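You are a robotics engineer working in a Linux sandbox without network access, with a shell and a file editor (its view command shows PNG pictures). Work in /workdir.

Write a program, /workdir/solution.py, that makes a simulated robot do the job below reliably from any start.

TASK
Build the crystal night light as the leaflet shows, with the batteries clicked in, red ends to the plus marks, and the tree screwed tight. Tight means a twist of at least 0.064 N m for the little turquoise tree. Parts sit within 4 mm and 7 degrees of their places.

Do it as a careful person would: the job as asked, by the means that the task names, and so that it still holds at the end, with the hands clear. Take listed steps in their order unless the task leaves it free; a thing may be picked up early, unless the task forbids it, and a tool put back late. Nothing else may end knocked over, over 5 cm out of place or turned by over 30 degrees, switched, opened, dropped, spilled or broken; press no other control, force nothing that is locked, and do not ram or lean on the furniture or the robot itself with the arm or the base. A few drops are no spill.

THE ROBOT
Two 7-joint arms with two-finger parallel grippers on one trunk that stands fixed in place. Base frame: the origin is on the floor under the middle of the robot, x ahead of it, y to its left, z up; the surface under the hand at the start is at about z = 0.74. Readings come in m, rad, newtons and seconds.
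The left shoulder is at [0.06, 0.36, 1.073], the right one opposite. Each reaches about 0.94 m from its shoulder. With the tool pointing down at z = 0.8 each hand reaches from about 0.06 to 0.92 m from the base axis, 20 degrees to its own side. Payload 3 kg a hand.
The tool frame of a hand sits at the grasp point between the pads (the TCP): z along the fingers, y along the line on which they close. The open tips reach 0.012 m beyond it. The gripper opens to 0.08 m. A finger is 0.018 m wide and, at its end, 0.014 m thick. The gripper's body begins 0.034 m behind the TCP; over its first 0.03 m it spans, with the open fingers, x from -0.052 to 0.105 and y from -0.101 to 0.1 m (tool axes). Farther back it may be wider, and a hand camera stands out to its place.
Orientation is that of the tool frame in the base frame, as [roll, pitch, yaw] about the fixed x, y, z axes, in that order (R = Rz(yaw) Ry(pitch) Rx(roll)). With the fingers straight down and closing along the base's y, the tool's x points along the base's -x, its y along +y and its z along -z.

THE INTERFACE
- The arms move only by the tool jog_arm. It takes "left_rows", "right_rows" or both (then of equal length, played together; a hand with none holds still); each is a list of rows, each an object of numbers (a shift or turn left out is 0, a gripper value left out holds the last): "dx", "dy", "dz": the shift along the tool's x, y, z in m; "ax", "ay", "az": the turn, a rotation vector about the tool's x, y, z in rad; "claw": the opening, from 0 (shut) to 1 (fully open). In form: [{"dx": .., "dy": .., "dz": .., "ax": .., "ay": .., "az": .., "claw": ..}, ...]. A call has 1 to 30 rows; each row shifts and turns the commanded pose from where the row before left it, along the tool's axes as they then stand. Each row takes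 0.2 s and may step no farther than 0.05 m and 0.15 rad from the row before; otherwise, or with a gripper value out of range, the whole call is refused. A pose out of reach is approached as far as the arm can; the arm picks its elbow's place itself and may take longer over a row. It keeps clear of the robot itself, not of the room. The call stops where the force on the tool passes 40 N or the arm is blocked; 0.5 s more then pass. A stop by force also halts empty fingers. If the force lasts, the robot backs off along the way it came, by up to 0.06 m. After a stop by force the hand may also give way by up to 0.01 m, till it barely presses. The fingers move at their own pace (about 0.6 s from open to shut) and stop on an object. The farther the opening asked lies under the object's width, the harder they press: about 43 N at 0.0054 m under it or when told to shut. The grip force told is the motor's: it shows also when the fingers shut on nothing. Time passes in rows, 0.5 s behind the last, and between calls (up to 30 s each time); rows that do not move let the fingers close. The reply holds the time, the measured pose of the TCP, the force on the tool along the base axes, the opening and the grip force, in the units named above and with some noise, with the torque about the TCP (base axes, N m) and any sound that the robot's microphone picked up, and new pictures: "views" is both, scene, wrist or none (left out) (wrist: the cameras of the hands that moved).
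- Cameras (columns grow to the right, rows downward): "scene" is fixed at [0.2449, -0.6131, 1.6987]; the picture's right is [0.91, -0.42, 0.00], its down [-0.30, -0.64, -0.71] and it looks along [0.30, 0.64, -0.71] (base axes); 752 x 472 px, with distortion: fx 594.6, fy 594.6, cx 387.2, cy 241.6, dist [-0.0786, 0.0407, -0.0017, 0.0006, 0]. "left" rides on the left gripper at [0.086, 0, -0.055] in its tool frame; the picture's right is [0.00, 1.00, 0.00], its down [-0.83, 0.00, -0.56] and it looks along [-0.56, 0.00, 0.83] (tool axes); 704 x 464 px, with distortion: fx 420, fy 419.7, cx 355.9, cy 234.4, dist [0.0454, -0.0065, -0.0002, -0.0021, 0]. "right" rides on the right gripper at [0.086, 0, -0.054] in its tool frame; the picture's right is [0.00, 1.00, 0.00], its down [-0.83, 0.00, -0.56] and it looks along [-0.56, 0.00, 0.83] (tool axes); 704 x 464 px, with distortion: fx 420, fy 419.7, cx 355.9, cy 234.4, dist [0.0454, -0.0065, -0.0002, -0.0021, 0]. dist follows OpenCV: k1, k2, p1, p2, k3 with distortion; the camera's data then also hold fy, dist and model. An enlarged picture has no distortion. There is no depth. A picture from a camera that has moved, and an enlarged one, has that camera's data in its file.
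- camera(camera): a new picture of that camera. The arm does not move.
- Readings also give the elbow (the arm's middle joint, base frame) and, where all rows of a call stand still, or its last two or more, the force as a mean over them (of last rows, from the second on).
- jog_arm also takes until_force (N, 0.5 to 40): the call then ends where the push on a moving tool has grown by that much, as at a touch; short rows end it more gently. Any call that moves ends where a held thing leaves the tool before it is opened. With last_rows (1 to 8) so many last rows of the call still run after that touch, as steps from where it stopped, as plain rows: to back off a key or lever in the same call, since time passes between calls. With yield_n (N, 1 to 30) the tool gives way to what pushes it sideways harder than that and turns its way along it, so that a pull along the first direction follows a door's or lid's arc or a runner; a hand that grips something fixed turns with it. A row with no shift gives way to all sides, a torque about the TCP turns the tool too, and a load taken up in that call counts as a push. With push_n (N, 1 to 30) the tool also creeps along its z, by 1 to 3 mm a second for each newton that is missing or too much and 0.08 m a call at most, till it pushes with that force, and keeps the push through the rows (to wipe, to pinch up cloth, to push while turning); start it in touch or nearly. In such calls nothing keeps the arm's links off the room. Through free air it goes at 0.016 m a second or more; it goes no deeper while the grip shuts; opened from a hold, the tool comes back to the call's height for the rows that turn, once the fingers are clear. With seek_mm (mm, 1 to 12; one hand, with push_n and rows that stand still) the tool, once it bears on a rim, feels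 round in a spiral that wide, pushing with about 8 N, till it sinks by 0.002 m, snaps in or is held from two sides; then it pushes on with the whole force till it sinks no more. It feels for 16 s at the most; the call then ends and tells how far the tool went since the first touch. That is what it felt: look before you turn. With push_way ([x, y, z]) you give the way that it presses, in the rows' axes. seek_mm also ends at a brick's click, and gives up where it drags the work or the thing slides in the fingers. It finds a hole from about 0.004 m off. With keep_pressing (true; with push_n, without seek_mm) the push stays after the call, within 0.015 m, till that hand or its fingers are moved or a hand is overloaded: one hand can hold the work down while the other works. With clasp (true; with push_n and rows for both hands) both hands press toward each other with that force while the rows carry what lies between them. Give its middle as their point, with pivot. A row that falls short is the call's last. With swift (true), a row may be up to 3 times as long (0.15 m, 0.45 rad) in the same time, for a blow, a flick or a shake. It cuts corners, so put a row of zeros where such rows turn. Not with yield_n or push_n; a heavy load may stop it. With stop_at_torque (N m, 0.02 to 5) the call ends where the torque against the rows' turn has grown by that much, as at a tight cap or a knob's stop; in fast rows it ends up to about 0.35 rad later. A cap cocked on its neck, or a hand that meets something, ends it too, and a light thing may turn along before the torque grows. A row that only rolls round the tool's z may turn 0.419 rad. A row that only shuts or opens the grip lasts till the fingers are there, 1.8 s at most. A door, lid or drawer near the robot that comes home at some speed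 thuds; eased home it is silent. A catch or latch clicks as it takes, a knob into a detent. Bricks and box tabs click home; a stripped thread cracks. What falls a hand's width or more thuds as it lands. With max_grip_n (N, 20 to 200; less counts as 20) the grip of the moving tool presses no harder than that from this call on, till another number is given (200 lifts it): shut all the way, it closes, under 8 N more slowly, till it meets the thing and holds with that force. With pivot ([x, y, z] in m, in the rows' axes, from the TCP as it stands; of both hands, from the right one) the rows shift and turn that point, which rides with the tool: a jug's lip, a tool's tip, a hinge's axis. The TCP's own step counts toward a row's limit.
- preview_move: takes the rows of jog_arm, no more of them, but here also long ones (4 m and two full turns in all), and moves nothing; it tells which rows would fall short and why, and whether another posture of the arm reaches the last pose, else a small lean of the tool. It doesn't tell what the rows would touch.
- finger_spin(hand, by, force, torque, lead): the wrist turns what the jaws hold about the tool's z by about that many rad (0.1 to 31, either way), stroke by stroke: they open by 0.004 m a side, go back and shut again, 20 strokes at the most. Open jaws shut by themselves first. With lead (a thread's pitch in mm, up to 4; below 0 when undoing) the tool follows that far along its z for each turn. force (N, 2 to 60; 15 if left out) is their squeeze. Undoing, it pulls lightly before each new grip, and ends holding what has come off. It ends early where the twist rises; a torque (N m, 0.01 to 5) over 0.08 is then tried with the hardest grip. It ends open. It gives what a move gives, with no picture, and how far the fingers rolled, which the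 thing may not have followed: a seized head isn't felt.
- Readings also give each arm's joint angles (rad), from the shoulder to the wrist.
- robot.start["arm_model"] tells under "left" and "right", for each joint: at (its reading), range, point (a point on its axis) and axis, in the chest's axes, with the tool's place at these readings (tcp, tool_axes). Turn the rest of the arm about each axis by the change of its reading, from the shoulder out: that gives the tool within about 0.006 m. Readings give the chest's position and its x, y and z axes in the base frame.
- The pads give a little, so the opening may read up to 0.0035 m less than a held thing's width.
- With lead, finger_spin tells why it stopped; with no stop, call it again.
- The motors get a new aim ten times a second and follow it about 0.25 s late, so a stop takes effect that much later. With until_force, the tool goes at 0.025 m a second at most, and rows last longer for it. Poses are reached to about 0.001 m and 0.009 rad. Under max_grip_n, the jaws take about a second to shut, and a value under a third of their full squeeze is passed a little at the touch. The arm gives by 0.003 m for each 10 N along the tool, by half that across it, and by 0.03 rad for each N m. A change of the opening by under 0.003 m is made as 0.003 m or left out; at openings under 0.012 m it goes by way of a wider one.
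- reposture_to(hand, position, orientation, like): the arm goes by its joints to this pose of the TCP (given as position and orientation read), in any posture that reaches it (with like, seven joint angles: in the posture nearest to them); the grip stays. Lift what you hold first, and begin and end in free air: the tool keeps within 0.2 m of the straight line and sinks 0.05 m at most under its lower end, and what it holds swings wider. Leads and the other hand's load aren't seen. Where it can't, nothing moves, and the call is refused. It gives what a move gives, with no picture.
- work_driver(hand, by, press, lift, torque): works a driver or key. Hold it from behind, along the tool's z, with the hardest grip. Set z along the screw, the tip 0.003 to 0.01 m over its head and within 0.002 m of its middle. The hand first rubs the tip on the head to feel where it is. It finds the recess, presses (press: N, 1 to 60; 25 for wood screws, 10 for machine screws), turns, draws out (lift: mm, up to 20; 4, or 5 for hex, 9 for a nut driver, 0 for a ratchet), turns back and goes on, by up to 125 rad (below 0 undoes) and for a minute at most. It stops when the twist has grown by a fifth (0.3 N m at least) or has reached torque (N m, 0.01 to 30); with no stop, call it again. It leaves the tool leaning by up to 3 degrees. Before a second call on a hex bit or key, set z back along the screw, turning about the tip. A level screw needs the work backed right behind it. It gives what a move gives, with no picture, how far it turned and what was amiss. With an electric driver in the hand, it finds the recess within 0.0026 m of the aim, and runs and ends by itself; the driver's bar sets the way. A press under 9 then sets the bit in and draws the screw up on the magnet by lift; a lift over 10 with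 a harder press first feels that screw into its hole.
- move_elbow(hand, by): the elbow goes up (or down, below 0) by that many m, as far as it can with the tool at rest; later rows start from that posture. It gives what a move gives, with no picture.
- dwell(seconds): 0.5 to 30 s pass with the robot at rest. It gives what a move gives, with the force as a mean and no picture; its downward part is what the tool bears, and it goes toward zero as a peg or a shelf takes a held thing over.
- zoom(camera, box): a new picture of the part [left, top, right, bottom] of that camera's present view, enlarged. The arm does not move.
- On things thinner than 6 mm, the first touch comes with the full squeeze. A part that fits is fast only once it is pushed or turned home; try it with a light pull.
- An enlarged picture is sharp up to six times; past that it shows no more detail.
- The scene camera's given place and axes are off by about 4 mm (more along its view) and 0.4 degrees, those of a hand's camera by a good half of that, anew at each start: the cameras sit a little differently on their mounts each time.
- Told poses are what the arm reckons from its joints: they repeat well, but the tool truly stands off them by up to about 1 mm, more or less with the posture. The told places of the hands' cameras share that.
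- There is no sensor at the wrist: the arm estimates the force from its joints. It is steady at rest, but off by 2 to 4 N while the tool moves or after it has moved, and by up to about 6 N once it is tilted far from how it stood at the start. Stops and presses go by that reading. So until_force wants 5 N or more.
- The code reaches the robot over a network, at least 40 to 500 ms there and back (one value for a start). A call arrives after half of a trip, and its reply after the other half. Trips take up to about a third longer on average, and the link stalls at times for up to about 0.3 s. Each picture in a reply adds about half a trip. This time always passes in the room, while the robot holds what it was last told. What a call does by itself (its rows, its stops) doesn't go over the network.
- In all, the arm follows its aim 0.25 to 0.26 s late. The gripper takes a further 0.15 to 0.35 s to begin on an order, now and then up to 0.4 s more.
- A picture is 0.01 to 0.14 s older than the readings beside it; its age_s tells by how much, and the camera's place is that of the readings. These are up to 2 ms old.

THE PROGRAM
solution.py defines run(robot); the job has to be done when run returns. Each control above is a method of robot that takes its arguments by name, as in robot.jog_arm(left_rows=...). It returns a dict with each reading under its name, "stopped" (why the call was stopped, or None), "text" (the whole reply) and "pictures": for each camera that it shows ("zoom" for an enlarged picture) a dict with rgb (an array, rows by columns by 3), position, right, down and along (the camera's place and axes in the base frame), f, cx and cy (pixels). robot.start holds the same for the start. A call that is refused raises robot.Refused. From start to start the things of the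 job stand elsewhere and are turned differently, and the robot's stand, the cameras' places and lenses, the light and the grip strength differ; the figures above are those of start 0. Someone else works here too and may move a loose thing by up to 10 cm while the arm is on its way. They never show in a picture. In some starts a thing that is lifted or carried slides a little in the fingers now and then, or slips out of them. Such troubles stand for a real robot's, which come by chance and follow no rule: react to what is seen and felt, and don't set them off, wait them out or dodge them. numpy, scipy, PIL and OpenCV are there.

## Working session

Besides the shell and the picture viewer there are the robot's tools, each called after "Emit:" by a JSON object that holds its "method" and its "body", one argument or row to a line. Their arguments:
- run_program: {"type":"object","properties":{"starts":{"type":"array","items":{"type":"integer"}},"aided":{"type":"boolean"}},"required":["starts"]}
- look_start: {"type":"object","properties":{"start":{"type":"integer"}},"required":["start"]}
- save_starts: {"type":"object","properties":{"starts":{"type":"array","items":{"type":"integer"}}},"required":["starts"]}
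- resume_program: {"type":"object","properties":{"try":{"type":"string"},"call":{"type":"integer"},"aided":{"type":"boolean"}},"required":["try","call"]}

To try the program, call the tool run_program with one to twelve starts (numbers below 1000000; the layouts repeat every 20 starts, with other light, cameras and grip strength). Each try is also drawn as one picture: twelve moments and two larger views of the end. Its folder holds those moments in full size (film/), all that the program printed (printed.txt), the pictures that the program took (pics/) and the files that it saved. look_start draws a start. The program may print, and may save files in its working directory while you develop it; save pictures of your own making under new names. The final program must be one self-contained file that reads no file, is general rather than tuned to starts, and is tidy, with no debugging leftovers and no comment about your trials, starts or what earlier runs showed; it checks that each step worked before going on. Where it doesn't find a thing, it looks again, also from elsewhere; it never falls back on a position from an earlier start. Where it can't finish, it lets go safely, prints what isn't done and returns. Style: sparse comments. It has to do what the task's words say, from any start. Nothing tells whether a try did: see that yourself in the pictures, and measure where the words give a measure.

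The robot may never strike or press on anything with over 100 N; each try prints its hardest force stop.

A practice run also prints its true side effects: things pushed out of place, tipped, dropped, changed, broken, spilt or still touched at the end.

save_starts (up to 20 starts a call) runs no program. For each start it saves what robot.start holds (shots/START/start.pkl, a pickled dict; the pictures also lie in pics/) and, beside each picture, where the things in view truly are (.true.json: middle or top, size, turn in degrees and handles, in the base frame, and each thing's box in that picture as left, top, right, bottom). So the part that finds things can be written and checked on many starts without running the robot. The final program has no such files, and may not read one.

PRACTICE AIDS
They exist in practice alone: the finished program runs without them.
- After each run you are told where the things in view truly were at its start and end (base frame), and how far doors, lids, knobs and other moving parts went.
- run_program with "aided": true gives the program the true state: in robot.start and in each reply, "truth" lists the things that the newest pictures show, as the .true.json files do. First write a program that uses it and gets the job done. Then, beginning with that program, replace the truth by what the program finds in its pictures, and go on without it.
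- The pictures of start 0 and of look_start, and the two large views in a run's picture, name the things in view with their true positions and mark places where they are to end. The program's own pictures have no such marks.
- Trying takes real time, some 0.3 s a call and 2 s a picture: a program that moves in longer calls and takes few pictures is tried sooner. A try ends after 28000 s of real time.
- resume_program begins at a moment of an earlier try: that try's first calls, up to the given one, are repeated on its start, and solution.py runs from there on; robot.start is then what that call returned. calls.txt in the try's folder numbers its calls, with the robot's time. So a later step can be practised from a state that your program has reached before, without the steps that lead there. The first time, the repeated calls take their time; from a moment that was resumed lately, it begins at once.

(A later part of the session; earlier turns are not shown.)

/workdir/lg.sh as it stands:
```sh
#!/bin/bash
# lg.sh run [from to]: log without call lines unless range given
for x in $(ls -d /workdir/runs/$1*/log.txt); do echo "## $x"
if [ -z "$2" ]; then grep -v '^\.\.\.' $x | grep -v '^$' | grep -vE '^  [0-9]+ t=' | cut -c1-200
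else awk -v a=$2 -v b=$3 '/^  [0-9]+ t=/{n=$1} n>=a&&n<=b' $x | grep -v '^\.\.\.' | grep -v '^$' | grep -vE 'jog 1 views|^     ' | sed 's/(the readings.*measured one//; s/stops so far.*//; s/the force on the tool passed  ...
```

```bash
cd /workdir
./lg.sh 019_start24 286 292; ./lg.sh 019_start22 75 79;  ./lg.sh 019_start26 76 91; ./lg.sh 019_start27 108 115; grep -n "^289\|^290\|^ *289\|^ *33[0-9]" runs/019_start24/calls.txt | head -5; head -c 1500 runs/019_start24/calls.txt
```

```text
## /workdir/runs/019_start24/log.txt
[286] seated crystal 0.88 [1.11 0.1  0.   0.   0.   0.66]
  287 t=510 rep 0  p=[ 513.3  195.9 1150.9] F=[ 1.3 -0.4 -0.3] w=23.2 g=0   
[288] glance False cry 1.00/3
[288] == take crystal 2.3 [382.78 265.44 758.75] lean 0 0.013900000000000001 0.029900000000000003
  289 t=514 rep 0  p=[ 426.7  179.9 1185.6] F=[ 0.9 -0.1  0.3] w=23.2 g=0 dq=0.36 stopped: the arm was blocked (forearm on something outside); the commanded pose is now the measured one the left forearm leant on something, up to 63 N 
Setback: the arm was stopped: stopped (left hand): the arm was blocked (forearm on something outside); the commanded pose is now the measured one
  290 t=517 rep 0  p=[ 462.3  296.  1136.5] F=[ 2.5 -0.1 -0.4] w=23.2 g=0   
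  292 t=519 rep 0  p=[ 641.   336.2 1143.3] F=[1.3 0.1 0.6] w=23.2 g=0   
## /workdir/runs/019_start22/log.txt
[75] seated battery 0.89 [-0.02 -0.29  0.    0.43 -9.99 -0.14]
  76 t=154 rep 0  p=[ 461.2  294.4 1151. ] F=[ 0.9 -1.1  0.1] w=18.2 g=0   
[77] glance False res 0.44/1
[77] == take battery 7.7 [247.36 254.1  747.16] lean 14 0.0143 0.0303
[78] reposture_to REFUSED it found no way there; nothing moved
Setback: it found no way there; nothing moved
  79 t=158 rep 0  p=[ 457.9  324.3 1069.2] F=[ 1.  -0.6  1.5] w=18.2 g=0   
## /workdir/runs/019_start26/log.txt
  76 t=154 rep 0  p=[ 460.7  196.2 1151.1] F=[-0.9 -0.5  0.5] w=17.1 g=0   
[77] glance False res 0.49/3
[77] == take battery 13.9 [278.62 362.04 747.16] lean 20 0.0143 0.0303
  78 t=162 rep 0  p=[276.7 328.5 819.2] F=[ 1.1 -0.5  0.9] w=17.1 g=0   
  79 t=163 jog 2  p=[276.5 328.4 819.3] F=[ 1.1 -0.6  0.9] w=30.1 g=0   
[80] inspect battery True [0.9] [ 0.63  0.04  1.78  0.79 -0.05  0.23]
  81 t=166 jog 6  p=[277.1 332.8 787.9] F=[-0.3  0.3  1.8] w=30.1 g=0   
[82] inspect battery True [0.92] [-0.03 -0.    0.35  0.54 -0.03  0.02]
  83 t=168 jog 4 until=9 p=[277.7 335.8 776.8] F=[ 0.4 -0.1  2.4] w=30.1 g=0   
  84 t=170 jog 7 until=9 p=[277.8 337.4 761.9] F=[-1.1  0.5  1.5] w=30.1 g=0   
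  85 t=172 jog 3 max_g=60 p=[277.8 337.4 761.9] F=[-1.1  0.5  1.5] w=12.8 g=40   
  86 t=173 jog 4  p=[278.2 338.1 777.6] F=[ 0.5 -1.  -1.4] w=12.8 g=39   
  87 t=174 jog 2  p=[277.9 338.1 802.8] F=[ 0.8  0.7 -1.1] w=12.8 g=39   
[88] load battery 0.85 [ 0.47  0.13 -0.24 -0.01 -1.93 -0.48] 
[89] reposture_to REFUSED it found no way there; nothing moved
Setback: it found no way there; nothing moved
  90 t=178 jog 7  p=[277.7 337.8 839.8] F=[ 1.9 -0.4 -2.6] w=12.8 g=39   
[91] reposture_to REFUSED it found no way there; nothing moved
Setback: it found no way there; nothing moved
## /workdir/runs/019_start27/log.txt
  108 t=240 jog 3 max_g=60 p=[316.8 392.4 756.3] F=[ 0.6 -0.3 -0.9] w=13.4 g=25   
  109 t=242 jog 4  p=[316.5 391.7 771.8] F=[-0.1  0.3 -1.3] w=13.4 g=26   
  110 t=243 jog 2  p=[315.6 391.7 796.9] F=[-0.5 -0.3 -0.8] w=13.4 g=25   
[111] load battery 0.92 [-1.    0.08 -2.22 -0.03  3.16 -0.24] 
  112 t=248 rep 0  p=[352.3 389.2 895.3] F=[ 0.3 -0.1 -0.7] w=13.4 g=26   
[113] reposture_to REFUSED it found no way there; nothing moved
Setback: it found no way there; nothing moved
  114 t=251 jog 7  p=[352.5 389.6 932.8] F=[ 0.4 -0.4 -0.3] w=13.4 g=26   
[115] reposture_to REFUSED it found no way there; nothing moved
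Setback: it found no way there; nothing moved
289:289 514.4 s reposture_to
290:290 516.8 s reposture_to
330:330 591.8 s jog_arm
331:331 598.4 s reposture_to
332:332 599.2 s jog_arm
1 2.7 s reposture_to
2 4.8 s reposture_to
3 5.6 s jog_arm
4 7.9 s reposture_to
5 10.0 s reposture_to
6 10.8 s jog_arm
7 13.2 s reposture_to
8 14.0 s jog_arm
9 15.8 s reposture_to
10 16.6 s jog_arm
11 19.0 s reposture_to
12 20.5 s jog_arm
13 22.2 s reposture_to
14 23.0 s jog_arm
15 32.4 s reposture_to
16 34.8 s reposture_to
17 35.5 s jog_arm
18 39.0 s reposture_to
19 39.9 s jog_arm
20 42.2 s reposture_to
21 44.2 s reposture_to
22 45.0 s jog_arm
23 46.9 s reposture_to
24 47.7 s jog_arm
25 50.9 s jog_arm
26 52.7 s reposture_to
27 53.5 s jog_arm
28 55.1 s reposture_to
29 55.9 s jog_arm
30 58.2 s reposture_to
31 59.0 s jog_arm
32 61.9 s reposture_to
33 62.7 s jog_arm
34 64.7 s reposture_to
35 65.5 s jog_arm
36 67.4 s reposture_to
37 68.2 s jog_arm
38 80.3 s reposture_to
39 81.1 s jog_arm
40 84.0 s reposture_to
41 84.8 s jog_arm
42 89.0 s reposture_to
43 89.7 s jog_arm
44 92.5 s reposture_to
45 94.6 s reposture_to
46 95.3 s jog_arm
47 98.5 s jog_arm
48 100.2 s reposture_to
49 101.0 s jog_arm
50 102.5 s reposture_to
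51 103.3 s jog_arm
52 106.0 s reposture_to
53 106.8 s jog_arm
54 109.3 s reposture_to
55 110.1 s jog_arm
56 111.9 s reposture_to
57 112.7 s jog_arm
58 115.1 s reposture_to
59 115.8 s jog_arm
60 124.2 s reposture_to
61 126.7 s reposture_to
62 127.5 s jog_arm
63 130.4 s reposture_to
64 131.2 s jog_arm
65 135.4 s reposture_to
66 136.2 s jog_arm
67 138.9 s reposture_to
68 141.0 s reposture_to
69 141.8 s jog_arm
70 150.3 s reposture_to
71 151.1 s jog_arm
72 159.6 s reposture_
```

```bash
cd /workdir && wc -l src/*.py && cat src/a_geom.py src/d_arm.py
```

```text
  132 src/a_geom.py
  221 src/b_vision.py
  170 src/c_parts.py
  185 src/d_arm.py
  218 src/e_scene.py
  157 src/f_plan.py
  469 src/g_build.py
   84 src/w_debug.py
 1636 total
"""Builds the crystal night light with the left arm and its hand camera."""
from collections import namedtuple
from dataclasses import dataclass, replace
from itertools import product

import cv2
import numpy as np
from scipy.ndimage import gaussian_filter1d
from scipy.optimize import least_squares
from scipy.spatial.transform import Rotation

MM = 0.001
DEG = np.pi / 180
X, Y, Z = np.eye(3)


class Trouble(Exception):
    """A step did not work."""


class Misfit(Trouble):
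    """The part in the fingers has to be set down and taken anew."""


# ---------------------------------------------------------------- geometry

def pose(position=(0, 0, 0), axes=None):
    T = np.eye(4)
    T[:3, 3] = position
    if axes is not None:
        T[:3, :3] = axes
    return T


def shift(x=0.0, y=0.0, z=0.0):
    return pose((x, y, z))


def turn(axis, angle):
    return pose(axes=Rotation.from_rotvec(np.asarray(axis) * angle).as_matrix())


def nudge(step):
    return pose(step[:3], Rotation.from_rotvec(step[3:]).as_matrix())


def rigid(T):
    return nudge(step_of(T))


def step_of(T):
    return np.r_[T[:3, 3], Rotation.from_matrix(T[:3, :3]).as_rotvec()]


def inv(T):
    return pose(-T[:3, :3].T @ T[:3, 3], T[:3, :3].T)


def carry(T, points):
    return np.asarray(points) @ T[:3, :3].T + T[:3, 3]


def unit(v):
    return v / np.linalg.norm(v, axis=-1, keepdims=True)


def flat(position, yaw=0.0):
    return pose(position) @ turn(Z, yaw)


def yaw_of(T):
    return np.arctan2(T[1, 0] - T[0, 1], T[0, 0] + T[1, 1])


def lean_of(T):
    return np.arccos(np.clip(T[2, 2], -1, 1))


def along(position, axis):
    """A pose whose z is the axis and whose y is level."""
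    z = unit(np.asarray(axis, float))
    y = unit(np.cross(Z, z)) if abs(z[2]) < 0.9999 else Y
    return pose(position, np.column_stack([np.cross(y, z), y, z]))


def apart(A, B):
    return np.linalg.norm(A[:3, 3] - B[:3, 3])


def angle_between(A, B):
    return np.linalg.norm(step_of(inv(A) @ B)[3:])


def ring(radius, z, x=0.0, y=0.0, n=32):
    a = np.arange(n) * 2 * np.pi / n
    return np.column_stack([x + radius * np.cos(a), y + radius * np.sin(a), np.full(n, z)]) * MM


def rod(radius, z0, z1, x=0.0, y=0.0, n=32):
    return np.vstack([ring(radius, z0, x, y, n), ring(radius, z1, x, y, n)])


def grid(xs, ys, zs):
    return np.stack(np.meshgrid(xs, ys, zs, indexing='ij'), -1).reshape(-1, 3) * MM


def slab(half_x, half_y, z0, z1, x=0.0, y=0.0):
    return grid((x - half_x, x + half_x), (y - half_y, y + half_y), (z0, z1))


def skin(solid, spacing):
    """Points on the faces of a cuboid."""
    low, high = solid.min(0), solid.max(0)
    points = grid(*[np.linspace(a, b, int(np.ceil((b - a) / spacing)) + 1) / MM for a, b in zip(low, high)])
    return points[(np.isclose(points, low) | np.isclose(points, high)).any(1)]


class Box:
    def __init__(self, solid, T, grow=0.0):
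        self.corners = carry(T, solid)
        self.centre, self.axes = self.corners.mean(0), T[:3, :3]
        self.half = np.ptp(solid, axis=0) / 2 + grow

    def gap(self, points):
        d = np.array([np.abs(points @ axis - self.centre @ axis) - half for axis, half in zip(self.axes.T, self.half)])
        return np.sqrt((np.maximum(d, 0) ** 2).sum(0)) + np.minimum(d.max(0), 0)

    def hides(self, points, eye):
        start, way = (eye - self.centre) @ self.axes, (points - eye) @ self.axes + 1e-12
        a, b = (-self.half - start) / way, (self.half - start) / way
        enter, leave = np.minimum(a, b).max(-1), np.maximum(a, b).min(-1)
        return (enter < leave) & (leave > 0) & (enter < 1)

# ---------------------------------------------------------------- the arm

DOWN = turn(Y, np.pi)
CAMERA = pose((0.086, 0, -0.055)) @ turn(Y, -34.2 * DEG) @ turn(Z, np.pi / 2)
TIP = 12.3 * MM
TWIST = 0.09


def finger_solids(width):
    inner = width / 2 / MM
    return [grid(xs, (side * (inner + a), side * (inner + b)), zs) for side in (-1, 1)
            for xs, a, b, zs in (((-9, 9), 0, 14, (-8, TIP / MM)), ((-10, 10), 9, 21, (-17, -8)),
                                 ((-11, 11), 11, 27, (-36, -17)))]


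def make_hand():
    """The shut hand as points, the room that each wants, and the side to which each moves on opening."""
    pieces = [(skin(solid, 6 * MM), 0.3, np.sign(solid[0, 1] + solid[-1, 1])) for solid in finger_solids(0)]
    pieces += [(grid(range(-9, 10, 3), side * np.linspace(0, 14, 7), [TIP / MM]), 0.3, side) for side in (-1, 1)]
    pieces += [(skin(grid((-21, 21), (-99, 99), (-37, -37)), 9 * MM), 3.5, 0),
               (skin(grid((-23, 23), (-102, 102), (-150, -50)), 25 * MM), 4, 0),
               (skin(grid((-52, -30), (-17, 17), (-83, -46)), 12 * MM), 3, 0),
               (carry(CAMERA, skin(grid((-17, 17), (-12, 12), (-25, 1)), 12 * MM)), 4, 0),
               (grid([0], [0], range(-245, -130, 27)), 56, 0)]
    table = np.vstack([np.column_stack([p, np.full(len(p), room * MM), np.full(len(p), side)]) for p, room, side in pieces])
    return table[:, :3], table[:, 3], table[:, 4]


HAND, HAND_ROOM, HAND_SIDE = make_hand()


def hand_points(tools, widths):
    local = HAND + np.reshape(widths, (-1, 1, 1)) / 2 * HAND_SIDE[:, None] * Y
    return local @ tools[:, :3, :3].swapaxes(1, 2) + tools[:, None, :3, 3]


def backed(tools, distance):
    """Tool poses drawn back, half way between straight up and along the fingers."""
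    tools = np.array(tools)
    tools[..., :3, 3] += distance * unit(Z - tools[..., :3, 2])
    return tools


class Chain:
    """Kinematics of the left arm, for many postures at once."""

    def __init__(self, start):
        model = start['arm_model']['left']
        chest = pose(start['chest position'], np.transpose(start['chest axes']))
        self.rest = np.array(model['at'])
        self.low, self.high = np.transpose(model['range'])
        self.points = carry(chest, model['point'])
        self.axes = unit(np.array(model['axis']) @ chest[:3, :3].T)
        self.tool = chest @ pose(model['tcp'], Rotation.from_matrix(np.transpose(model['tool_axes'])).as_matrix())
        shoulder, upper, elbow, wrist = self.points[[0, 2, 3, 4]]
        hinge, back, side = self.axes[3:6]
        balls = [(3, (shoulder + upper) / 2, 75), (3, upper, 70), (3, elbow + 0.055 * hinge, 75),
                 (3, elbow - 0.055 * hinge, 75), (4, wrist + 0.37 * back, 75), (4, wrist + 0.3 * back, 72),
                 (5, wrist + 0.22 * back, 68), (5, wrist + 0.15 * back - 0.065 * side, 55),
                 (5, wrist + 0.07 * back - 0.085 * side, 52), (5, wrist - 0.075 * side, 66), (5, wrist, 66)]
        self.ball_links, self.ball_points, radii = map(np.array, zip(*balls))
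        self.ball_radii = radii * MM
        self.column = Box(grid((-85, 85), (-80, 80), (-400, 90)), pose(shoulder))

    def links(self, q):
        frames = [np.tile(np.eye(4), (len(q), 1, 1))]
        for point, axis, angle in zip(self.points, self.axes, (q - self.rest).T):
            joint = frames[0].copy()
            joint[:, :3, :3] = Rotation.from_rotvec(angle[:, None] * axis).as_matrix()
            joint[:, :3, 3] = point - joint[:, :3, :3] @ point
            frames.append(frames[-1] @ joint)
        return np.stack(frames, 1)

    def tools(self, q):
        return self.links(q)[:, 7] @ self.tool

    def balls(self, q):
        links = self.links(q)[:, self.ball_links]
        return np.einsum('nkij,kj->nki', links[..., :3, :3], self.ball_points) + links[..., :3, 3]

    def solve(self, targets, q, rounds=25):
        """Postures near q that reach the targets, and which of them do."""
        for _ in range(rounds):
            links = self.links(q)
            tools = links[:, 7] @ self.tool
            twist = Rotation.from_matrix(targets[:, :3, :3] @ tools[:, :3, :3].swapaxes(1, 2)).as_rotvec()
            error = np.hstack([targets[:, :3, 3] - tools[:, :3, 3], 0.25 * twist])
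            axes = np.einsum('nkij,kj->nki', links[:, :7, :3, :3], self.axes)
            points = np.einsum('nkij,kj->nki', links[:, :7, :3, :3], self.points) + links[:, :7, :3, 3]
            J = np.concatenate([np.cross(axes, tools[:, None, :3, 3] - points), 0.25 * axes], 2)
            ease = np.clip(np.minimum(q - self.low, self.high - q) / 0.5, 0.15, 1)[..., None] ** 2
            step = (ease * J @ np.linalg.solve(J.swapaxes(1, 2) @ (ease * J) + 1e-4 * np.eye(6), error[..., None]))[..., 0]
            step /= np.maximum(np.abs(step).max(1, keepdims=True) / 0.4, 1)
            q = np.clip(q + step, self.low + 0.06, self.high - 0.06)
        return q, np.linalg.norm(error, axis=1) < 0.5 * MM

    def seeds(self, targets):
        """For each target, postures to start from: the elbow up or swung aside, the wrist either way round."""
        offset = targets[:, :3, 3] - self.points[0]
        bearing = np.arctan2(offset[:, 1], offset[:, 0])
        yaw = np.arctan2(-targets[:, 0, 1], targets[:, 1, 1])
        q = np.tile([(0, 0.3, 0, 2.0, 0, 1.0, 0), (0.9, 0.5, -0.7, 2.2, 0.4, 1.0, 0), (-0.7, 0.4, 0.6, 2.2, -0.3, 1.0, 0),
                     (1.4, 0.8, -1.3, 2.2, 0.9, 1.0, -0.4), (0.6, 0.3, -0.4, 2.8, 1.3, 0.2, -1.2),
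                     (0.6, 0.3, -0.4, 2.8, 2.3, 0.2, -2.1), (-0.6, 0.3, 0.4, 2.8, -1.3, 0.2, 1.2),
                     (-0.6, 0.3, 0.4, 2.8, -2.3, 0.2, 2.1)], (len(targets), 1, 1))
        q[..., 0] -= bearing[:, None]
        q[..., 6] = (q[..., 6] + (yaw - bearing)[:, None] + 0.8 + np.pi) % (2 * np.pi) - np.pi - 0.8
        return np.clip(q, self.low + 0.1, self.high - 0.1)

    def strain(self, q):
        room = np.minimum(q - self.low, self.high - q) - (0, 0, 0, 0, 0, 0.25, 0)
        lift = self.balls(q)[:, 2:4, 2].mean(1) - self.points[0, 2]
        return 2 * np.exp(-room / 0.15).sum(1) + 2 * np.exp(-(q[:, 3] - 0.45) / 0.2) + 3 * (0.33 - lift)


class Arm:
    """The left arm, its gripper and its camera."""

    def __init__(self, robot):
        self.robot = robot
        self.chain = Chain(robot.start)
        self.mount = CAMERA
        self.grey = np.full(3, 115.0)
        self.snapped = False
        self.note(robot.start)

    def note(self, reply):
        self.T = pose(reply['left_position'], Rotation.from_euler('xyz', reply['left_orientation']).as_matrix())
        self.q = np.array(reply['left_joint angles'])
        self.width = reply['left_width']
        self.force = np.array(reply['left_ft_force'])
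        self.stopped = reply.get('stopped')
        self.snapped |= 'snap' in str(reply.get('heard'))
        return reply

    def jog(self, rows, **options):
        return self.note(self.robot.jog_arm(left_rows=rows, **options))

    def glide(self, goal, stride=15 * MM, **options):
        """A straight move in rows of about this stride. Tells whether it went all the way."""
        step = step_of(inv(self.T) @ goal)
        n = int(np.clip(np.ceil(max(np.linalg.norm(step[:3]) / stride, np.linalg.norm(step[3:]) / 0.09)), 1, 30))
        stations = [nudge(step * k / n) for k in range(n + 1)]
        self.jog([dict(zip(('dx', 'dy', 'dz', 'ax', 'ay', 'az'), step_of(inv(a) @ b).tolist()))
                  for a, b in zip(stations, stations[1:])], **options)
        return not self.stopped

    def reach(self, goal, tolerance=1.2 * MM, **options):
        for _ in range(3):
            if apart(self.T, goal) < tolerance and angle_between(self.T, goal) < 7 * tolerance:
                return
            if not self.glide(goal, **options):
                raise Trouble(f'the hand was stopped: {self.stopped}')
        if apart(self.T, goal) > 2 * MM + tolerance:
            raise Trouble('the arm fell short')

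    def push(self, force, **options):
        """Presses straight down."""
        self.jog([{}] * 12, push_n=force, push_way=(-self.T[2, :3]).tolist(), **options)

    def spin(self, angle):
        """Screws what the fingers hold in or out. Tells how far they rolled."""
        reply = self.robot.finger_spin(hand='left', by=float(angle), force=20.0, torque=TWIST, lead=float(np.sign(angle)))
        return self.note(reply)['fingers rolled']

    def swing(self, q):
        T = self.chain.tools(q[None])[0]
        self.note(self.robot.reposture_to(hand='left', position=T[:3, 3].tolist(), like=q.tolist(),
                                          orientation=Rotation.from_matrix(T[:3, :3]).as_euler('xyz').tolist()))
        if self.stopped:
            raise Trouble(f'the arm was stopped: {self.stopped}')

    def open(self, width):
        self.jog([{'claw': float(np.clip(width / 0.08, 0, 1))}, {}])

    def shut(self, squeeze):
        self.jog([{'claw': 0.0}, {}, {}], max_grip_n=squeeze)

    def look(self, blockers=()):
        picture = self.jog([{}], views='wrist')['pictures']['left']
        fingers = [Box(solid, self.T, 2 * MM) for solid in finger_solids(self.width)]
        view = View(picture, self.T, self.mount, [*fingers, *blockers])
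        view.balance(self.grey)
        return view
```

```bash
cd /workdir && cat src/f_plan.py src/e_scene.py
```

```text
# ---------------------------------------------------------------- planning

HOVER = 60 * MM
# goals: poses for the thing; rise: how high over them it arrives; slack: how far the fingers open there.
Errand = namedtuple('Errand', 'goals rise leans slack')
# grasp: the tool in the thing's frame; posture: that of the arm over the thing.
Plan = namedtuple('Plan', 'cost grasp width opening posture')


def grasps(thing, leans):
    """Tool poses that hold the thing, with its width there and their cost."""
    options = []
    middles = carry(thing.T, [np.array(hold.middle) * MM for hold in thing.kind.holds])
    for hold, middle in zip(thing.kind.holds, middles):
        if middle[2] < middles[:, 2].max() - 9 * MM:
            continue
        for line in np.vstack([hold.lines, np.negative(hold.lines)]) @ thing.T[:3, :3].T:
            for lean in np.array(leans) * DEG if abs(line[2]) < 0.22 else []:
                z = carry(turn(line, lean), unit(line * line[2] - Z))
                depth = min((hold.reach - 9 * abs(np.sin(lean))) * MM / np.cos(lean) - TIP, -2 * MM)
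                tool = pose(middle + depth * z, np.column_stack([np.cross(line, z), line, z]))
                seen_end_on = np.linalg.norm((inv(thing.T) @ tool @ CAMERA)[:2, 3]) < 45 * MM
                options.append((tool, hold.width * MM, hold.cost + 3 * seen_end_on))
    return [np.array([option[k] for option in options]) for k in range(3)]


def raised(poses, height):
    return shift(z=height) @ poses


class Planner:
    """Chooses grasps, postures and ways that keep clear of the scene."""

    def __init__(self, arm, scene):
        self.arm, self.scene, self.chain = arm, scene, arm.chain

    def hand_room(self, tools, widths, boxes):
        return self.scene.clearance(hand_points(tools, widths), HAND_ROOM, boxes + [self.chain.column])

    def arm_room(self, q, boxes):
        return self.scene.clearance(self.chain.balls(q), self.chain.ball_radii, boxes)

    def crowding(self, tools, widths, boxes):
        """A cost for the hand at these poses and just over them; endless where it does not fit."""
        cost = np.full(len(tools), np.inf)
        fits = self.hand_room(tools, widths, boxes) > -0.3 * MM
        if fits.any():
            room = np.minimum(*[self.hand_room(backed(tools[fits], d), widths[fits], boxes) for d in (9 * MM, HOVER)])
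            tilt = np.arccos(np.clip(-tools[fits, 2, 2], -1, 1))
            cost[fits] = np.where(room > 0, 2.5 * np.exp(-room / (3 * MM)) + 2 * tilt, np.inf)
        return cost

    def postures(self, lows, highs, boxes):
        """For pairs of tool poses, the best posture at the high one that goes on to the low one, and its cost."""
        seeds = self.chain.seeds(lows)
        n = seeds.shape[1]
        low, low_ok = self.chain.solve(np.repeat(lows, n, 0), seeds.reshape(-1, 7))
        high, high_ok = self.chain.solve(np.repeat(highs, n, 0), low)
        room = np.minimum(self.arm_room(low, boxes), self.arm_room(high, boxes))
        cost = np.maximum(self.chain.strain(low), self.chain.strain(high)) + 0.5 * np.abs(high - low).max(1)
        cost = np.where(low_ok & high_ok & (room > 0), cost + 2 * np.exp(-np.abs(room) / 0.015), np.inf).reshape(-1, n)
        return high.reshape(-1, n, 7)[np.arange(len(lows)), cost.argmin(1)], cost.min(1)

    def rate(self, tools, highs, widths, boxes):
        """Postures and costs for the hand at these poses."""
        keys = np.round(np.column_stack([tools[:, :3].reshape(-1, 12), widths]), 4) + 0.0
        _, first, back = np.unique(keys, axis=0, return_index=True, return_inverse=True)
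        cost, q = self.crowding(tools[first], widths[first], boxes), np.zeros((len(first), 7))
        fits = np.isfinite(cost)
        if fits.any():
            q[fits], extra = self.postures(tools[first[fits]], highs[first[fits]], boxes)
            cost[fits] += extra
        return q[back.ravel()], cost[back.ravel()]

    def plan(self, thing, errand):
        """The best way to take the thing, so that it can then be set on one of the errand's goals."""
        boxes = self.scene.obstacles(thing)
        tools, widths, cost = grasps(thing, errand.leans)
        if not len(tools) or not errand.goals:
            return None
        tools, widths, cost = np.tile(tools, (2, 1, 1)), np.tile(widths, 2), np.r_[cost, cost + 1.5]
        openings = np.minimum(widths + np.repeat((16 * MM, 5 * MM), len(widths) // 2), 0.08)
        starts, extra = self.rate(tools, backed(tools, HOVER), openings, boxes)
        cost = cost + extra
        order = np.argsort(cost)[:np.isfinite(cost).sum()]
        best = None
        for batch in np.array_split(order, len(order) // 16 + 1):
            if not len(batch) or best and best.cost < cost[batch[0]] + 1.5:
                break
            i, j = np.array(list(product(batch, range(len(errand.goals))))).T
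            held = inv(thing.T) @ tools[i]
            ends = np.array(errand.goals)[j] @ held
            stops, extra = self.rate(ends, raised(ends, errand.rise), widths[i] + errand.slack, boxes)
            total = cost[i] + extra + 0.15 * np.abs(stops - starts[i]).sum(1)
            k = np.argmin(total)
            if total[k] < (best.cost if best else np.inf):
                best = Plan(total[k], held[k], widths[i[k]], openings[i[k]], starts[i[k]])
        return best

    def deliveries(self, load, errand):
        """The goals that the thing in the fingers can be set on, best first, each with the posture over it."""
        if not errand.goals:
            return []
        ends = np.array(errand.goals) @ inv(load.T)
        widths = np.full(len(ends), self.arm.width + errand.slack)
        stops, cost = self.rate(ends, raised(ends, errand.rise), widths, self.scene.obstacles())
        order = np.argsort(cost + 0.15 * np.abs(stops - self.arm.q).sum(1))
        return [(errand.goals[k], stops[k]) for k in order if np.isfinite(cost[k])]

    def free_spots(self, thing, radius, count=3):
        """The roomiest places on the table for the thing, those near it first."""
        scene = self.scene
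        spots = grid(range(70, 420, 12), range(-650, -120, 12), [5]) + (scene.front, scene.left, scene.table)
        boxes = [box for other in scene.things if other is not thing for box in other.boxes()]
        gaps = np.array([box.gap(spots) for box in boxes]) - radius
        tall = np.array([max(box.corners[:, 2].max() - scene.table - 0.04, 0) for box in boxes])
        room = (gaps - 0.4 * tall[:, None]).min(0)
        cramped = np.maximum(0.33 - np.linalg.norm((spots - self.chain.points[0])[:, :2], axis=1), 0)
        score = np.minimum(room, 0.035) - 0.03 * np.linalg.norm(spots - thing.middle, axis=1) - 0.3 * cramped
        score[(gaps.min(0) < 8 * MM) | (spots[:, 0] < scene.front + radius + 0.03)] = -1
        chosen = []
        while len(chosen) < count and score.max() > -1:
            chosen.append(spots[np.argmax(score)] - 5 * MM * Z)
            score[np.linalg.norm(spots - chosen[-1], axis=1) < 0.06] = -1
        return chosen

    def load_room(self, tools, load, boxes):
        points = carry(load.T, load.kind.skin) @ tools[:, :3, :3].swapaxes(1, 2) + tools[:, None, :3, 3]
        return self.scene.clearance(points, 0, boxes)

    def passable(self, a, b, load, boxes):
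        """Whether the straight way from one posture to another keeps clear."""
        q = np.linspace(a, b, int(np.abs(b - a).max() / 0.03) + 3)
        tools = self.chain.tools(q)
        room = np.minimum(self.hand_room(tools, self.arm.width, boxes), self.arm_room(q, boxes))
        if load:
            room = np.minimum(room, self.load_room(tools, load, boxes))
        way = np.linspace(0, 0.03 * np.abs(b - a).max(), len(q))
        return (room > np.minimum(np.minimum(room[0] + way, room[-1] + way[::-1]), 18 * MM) - 2 * MM).all()

    def route(self, goal, load):
        """The postures to pass on the way to this one: none, or higher ones."""
        start, boxes = self.arm.q, self.scene.obstacles()
        if self.passable(start, goal, load, boxes):
            return [goal]
        between = np.linspace(start, goal, 5)
        for rise in (0.015, 0.04, 0.08, 0.13, 0.2, 0.3):
            tools = self.chain.tools(between)
            tools[:, 2, 3] = tools[[0, -1], 2, 3].max() + rise
            vias, _ = self.chain.solve(tools, between)
            for chosen in ([2], [1], [3], [0], [4], [1, 3], [0, 4], [0, 2, 4]):
                stops = [start, *vias[chosen], goal]
                if all(self.passable(a, b, load, boxes) for a, b in zip(stops, stops[1:])):
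                    return stops[1:]
        raise Trouble('there is no clear way')


# ---------------------------------------------------------------- finding things

@dataclass(eq=False)
class Thing:
    kind: Kind
    T: np.ndarray
    merit: float = 1.0

    @property
    def middle(self):
        return carry(self.T, self.kind.middle)

    def boxes(self, grow=0.0):
        return [Box(solid, self.T, grow) for solid in self.kind.solids]


def screens(things):
    """What can hide one thing from a camera: the others, unless they are clear."""
    return [box for thing in things if thing.kind not in (CASE, REST, STAND) for box in thing.boxes()]


def likeness(views, kind, poses, others=(), trust=0):
    """For each pose, the share of the kind's spots in sight that have their colour."""
    hits, seen = np.zeros((2, len(poses)))
    for colour, spots in kind.spots:
        points = np.einsum('nij,kj->nki', poses[:, :3, :3], spots) + poses[:, None, :3, 3]
        for view in views:
            pixels = view.project(points)
            shown = view.frames(pixels) & pick_pixels(view.clear, pixels)
            for box in others:
                shown &= ~box.hides(points, view.T[:3, 3])
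            seen += shown.sum(1)
            hits += (shown & pick_pixels(view.colour(colour), pixels)).sum(1)
    unseen = 0.15 * sum(len(spots) for _, spots in kind.spots)
    return (hits + trust * unseen) / (seen + unseen)


def guesses(views, kind, rest, table, allowed, others):
    """Poses that put the kind's first spot on a pixel of its colour, and which of them rest on another thing."""
    colour, spots = kind.spots[0]
    offsets = carry(rest, np.vstack([points for _, points in kind.spots])) - carry(rest, spots[0])
    step = np.clip(kind.pitch * MM / np.linalg.norm(offsets[:, :2], axis=1).max() / DEG, 2.5, 20)
    turns = [turn(Z, yaw * DEG) @ rest for yaw in np.arange(*kind.yaws, step)]
    poses, raised = [], []
    for height in kind.heights:
        z = table + height * MM + carry(rest, spots[0])[2]
        places = []
        for view in views:
            points = view.on_plane(np.argwhere(view.colour(colour) & view.clear)[:, ::-1], z)
            points = points[allowed(points, (height - kind.heights[0]) * MM)]
            places.append(points[view.sees(points, others)])
        cells, counts = np.unique(np.round(np.vstack(places)[:, :2] / (kind.pitch * MM)), axis=0, return_counts=True)
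        cells = cells[counts >= 0.3 * np.percentile(np.r_[counts, 1], 90)]
        for turned in turns:
            batch = np.tile(turned, (len(cells), 1, 1))
            batch[:, :3, 3] = np.column_stack([cells * kind.pitch * MM, np.full(len(cells), z)]) - turned[:3, :3] @ spots[0]
            poses.append(batch)
            raised.append(np.full(len(cells), height > kind.heights[0]))
    return np.concatenate(poses), np.concatenate(raised)


def merit(views, kind, T, others, trust=0):
    return likeness(views, kind, T[None], others, trust)[0] * agreement(views, kind.shapes, T, 1.5 * MM, others, trust)


def refine(views, kind, T, raised, others, finest=(2, 1.5)):
    reach = max(kind.pitch, 4)
    play = leeway(reach, 5, 6, 8) if raised else leeway(reach, 0, 0, 8)
    T = fit(views, kind.shapes, T, pose(carry(T, kind.middle)), play, (reach, reach / 2, *finest), others)
    return along(T[:3, 3], T[:3, 2]) if kind.is_round else T


def locate(views, kind, table, allowed, others):
    """Whatever looks like this kind, best first."""
    found = []
    size = np.ptp(kind.skin, axis=0).min()
    for rest in kind.rests:
        poses, raised = guesses(views, kind, rest, table, allowed, others)
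        scores = likeness(views, kind, poses) - 0.04 * raised
        middles = poses[:, :3, :3] @ kind.middle + poses[:, :3, 3]
        for _ in range(2 * kind.count + 1):
            if scores.max(initial=0) < 0.4:
                break
            best = np.argmax(scores)
            scores[np.linalg.norm(middles - middles[best], axis=1) < max(size, 25 * MM)] = 0
            for T in kind.lookalikes(poses[best]):
                T = refine(views, kind, T, raised[best], others)
                found.append(Thing(kind, T, merit(views, kind, T, others) - 0.04 * raised[best]))
    return sorted(found, key=lambda thing: -thing.merit)


def find_border(views, table, lines):
    """Of these parallel lines on the table's level, the first along which the colour changes."""
    lines = lines + table * Z
    steps = []
    for view in views:
        pixels = view.project(lines)
        colours = np.where((view.frames(pixels) & pick_pixels(view.clear, pixels))[..., None],
                           pick_pixels(view.rgb, pixels), np.nan)
        steps.append(np.abs(colours[4:] - colours[:-4]).max(-1))
    rows = [row[np.isfinite(row)] for row in np.hstack(steps)]
    strength = np.array([np.percentile(row, 33) if len(row) > 12 else 0 for row in rows])
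    if strength.max() < 6:
        return None
    first = np.argmax(strength > max(5, 0.4 * strength.max()))
    return lines[2 + first + np.argmax(strength[first:first + 5]), 0]


class Scene:
    """The table and what is on it."""

    def __init__(self):
        self.table = 0.74
        self.front, self.left = 0.2, 0.5
        self.fixed = []
        self.loose = []
        self.carrier = None
        self.fitted = []

    @property
    def things(self):
        return self.fixed + self.loose + ([self.carrier] if self.carrier else []) + self.fitted

    def of(self, kind):
        return [thing for thing in self.loose if thing.kind is kind]

    def screens(self, without=None):
        return screens([thing for thing in self.things if thing is not without])

    def obstacles(self, without=None):
        wall = Box(grid((-500, 1500), (10, 300), (0, 2000)), shift(y=self.left))
        return [wall] + [box for thing in self.things if thing is not without for box in thing.boxes()]

    def clearance(self, points, room, boxes):
        """For each set of points, the least spare room from the table and the boxes."""
        spare = (points[..., 2] - self.table - room).min(-1)
        by_axis = np.ascontiguousarray(points.swapaxes(1, 2))
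        low, high = by_axis.min(2), by_axis.max(2)
        for box in boxes:
            gaps = np.maximum(box.corners.min(0) - high, low - box.corners.max(0)).max(1)
            near = np.flatnonzero(gaps - np.max(room) < np.minimum(spare, 0.03))
            spare[near] = np.minimum(spare[near], (box.gap(points[near]) - room).min(-1))
        return spare

    def allowed(self, points, height):
        """Whether these points are over the table, with something to rest on at that height."""
        x, y = points[:, 0] - self.front, self.left - points[:, 1]
        inside = (x > -0.01) & (x < 0.6) & (y > -0.01) & (y < 1.1)
        if height:
            below = points * (1, 1, 0) + (self.table + height) * Z
            tops = [box for thing in self.things for box in thing.boxes()
                    if thing.kind not in (LEAFLET, CASE) and box.corners[:, 2].max() > self.table + height - 7 * MM]
            inside &= np.any([box.gap(below) < 15 * MM for box in tops], 0)
        return inside

    def propped(self, thing):
        """Whether the thing may rest on another one."""
        points = carry(thing.T, thing.kind.skin)
        return any(box.gap(points * (1, 1, 0) + (self.table + MM) * Z).min() < MM
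                   for other in self.things if other is not thing and other.kind not in (LEAFLET, BATTERY, CRYSTAL, TREE)
                   and other.kind is not thing.kind for box in other.boxes())

    def find_borders(self, views):
        front = find_border(views, self.table, grid(range(520, 100, -1), range(-100, 450, 10), [0]).reshape(420, -1, 3))
        left = find_border(views, self.table,
                           grid(range(300, 800, 10), range(400, 800), [0]).reshape(50, -1, 3).swapaxes(0, 1))
        if front is None or left is None:
            raise Trouble("the table's edges are not seen")
        self.front, self.left = front[0], left[1]

    def search(self, views, kind, count, least=0.25):
        """Up to so many things of this kind that take no other thing's place."""
        found = []
        for thing in locate(views, kind, self.table, self.allowed, self.screens()) if count else []:
            core = thing.middle + 0.6 * (carry(thing.T, kind.skin) - thing.middle)
            rivals = [other for other in self.things + found if other.kind is kind]
            if thing.merit > least and len(found) < count and \
                    not any(box.gap(core).min() < 0 for other in rivals for box in other.boxes()):
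                found.append(thing)
        return found

    def move_carrier(self, T):
        change = T @ inv(self.carrier.T)
        for thing in [self.carrier] + self.fitted:
            thing.T = rigid(change @ thing.T)

    def gone(self, views, thing):
        """Whether the views show that the thing is no longer in its place."""
        others = self.screens(thing)
        T = refine(views, thing.kind, thing.T, False, others)
        m = merit(views, thing.kind, T, others, trust=1)
        DBG.setdefault('gone', []).append(f'{thing.kind.name[:3]} {m:.2f}/{apart(T, thing.T) / MM:.0f}')
        return apart(T, thing.T) > 6 * MM or m < 0.22

    def update(self, views, load=None):
        """Finds everything anew. What is not seen again stays an obstacle, without merit."""
        earlier, self.loose = self.loose, []
        for kind in (LEAFLET, STAND):
            known, self.fixed = self.fixed, [thing for thing in self.fixed if thing.kind is not kind]
            self.fixed += self.search(views, kind, 1) or [thing for thing in known if thing.kind is kind]
        if self.carrier:
            kind, others = self.carrier.kind, self.screens(self.carrier)
            T = refine(views, kind, self.carrier.T, False, others)
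            if merit(views, kind, T, others) < 0.35:
                rivals = locate(views, kind, self.table, self.allowed, screens(self.fixed))
                T = rivals[0].T if rivals and rivals[0].merit > merit(views, kind, T, others) else T
            self.move_carrier(T)
        else:
            self.carrier = next(iter(self.search(views, BASE, 1, 0.2)), None)
        self.fitted = [thing for thing in self.fitted if thing.kind is not CRYSTAL or not self.gone(views, thing)]
        for kind in (BLOCK, REST, COVER, CASE, BOARD, TREE, BATTERY, CRYSTAL):
            missing = kind.count - sum(thing.kind.name == kind.name for thing in self.things + [load] if thing)
            found = self.search(views, kind, missing)
            lost = [Thing(kind, thing.T, 0) for thing in earlier if thing.kind is kind
                    and all(apart(thing.T, other.T) > 12 * MM for other in found)]
            self.loose += (found + lost)[:missing]
```

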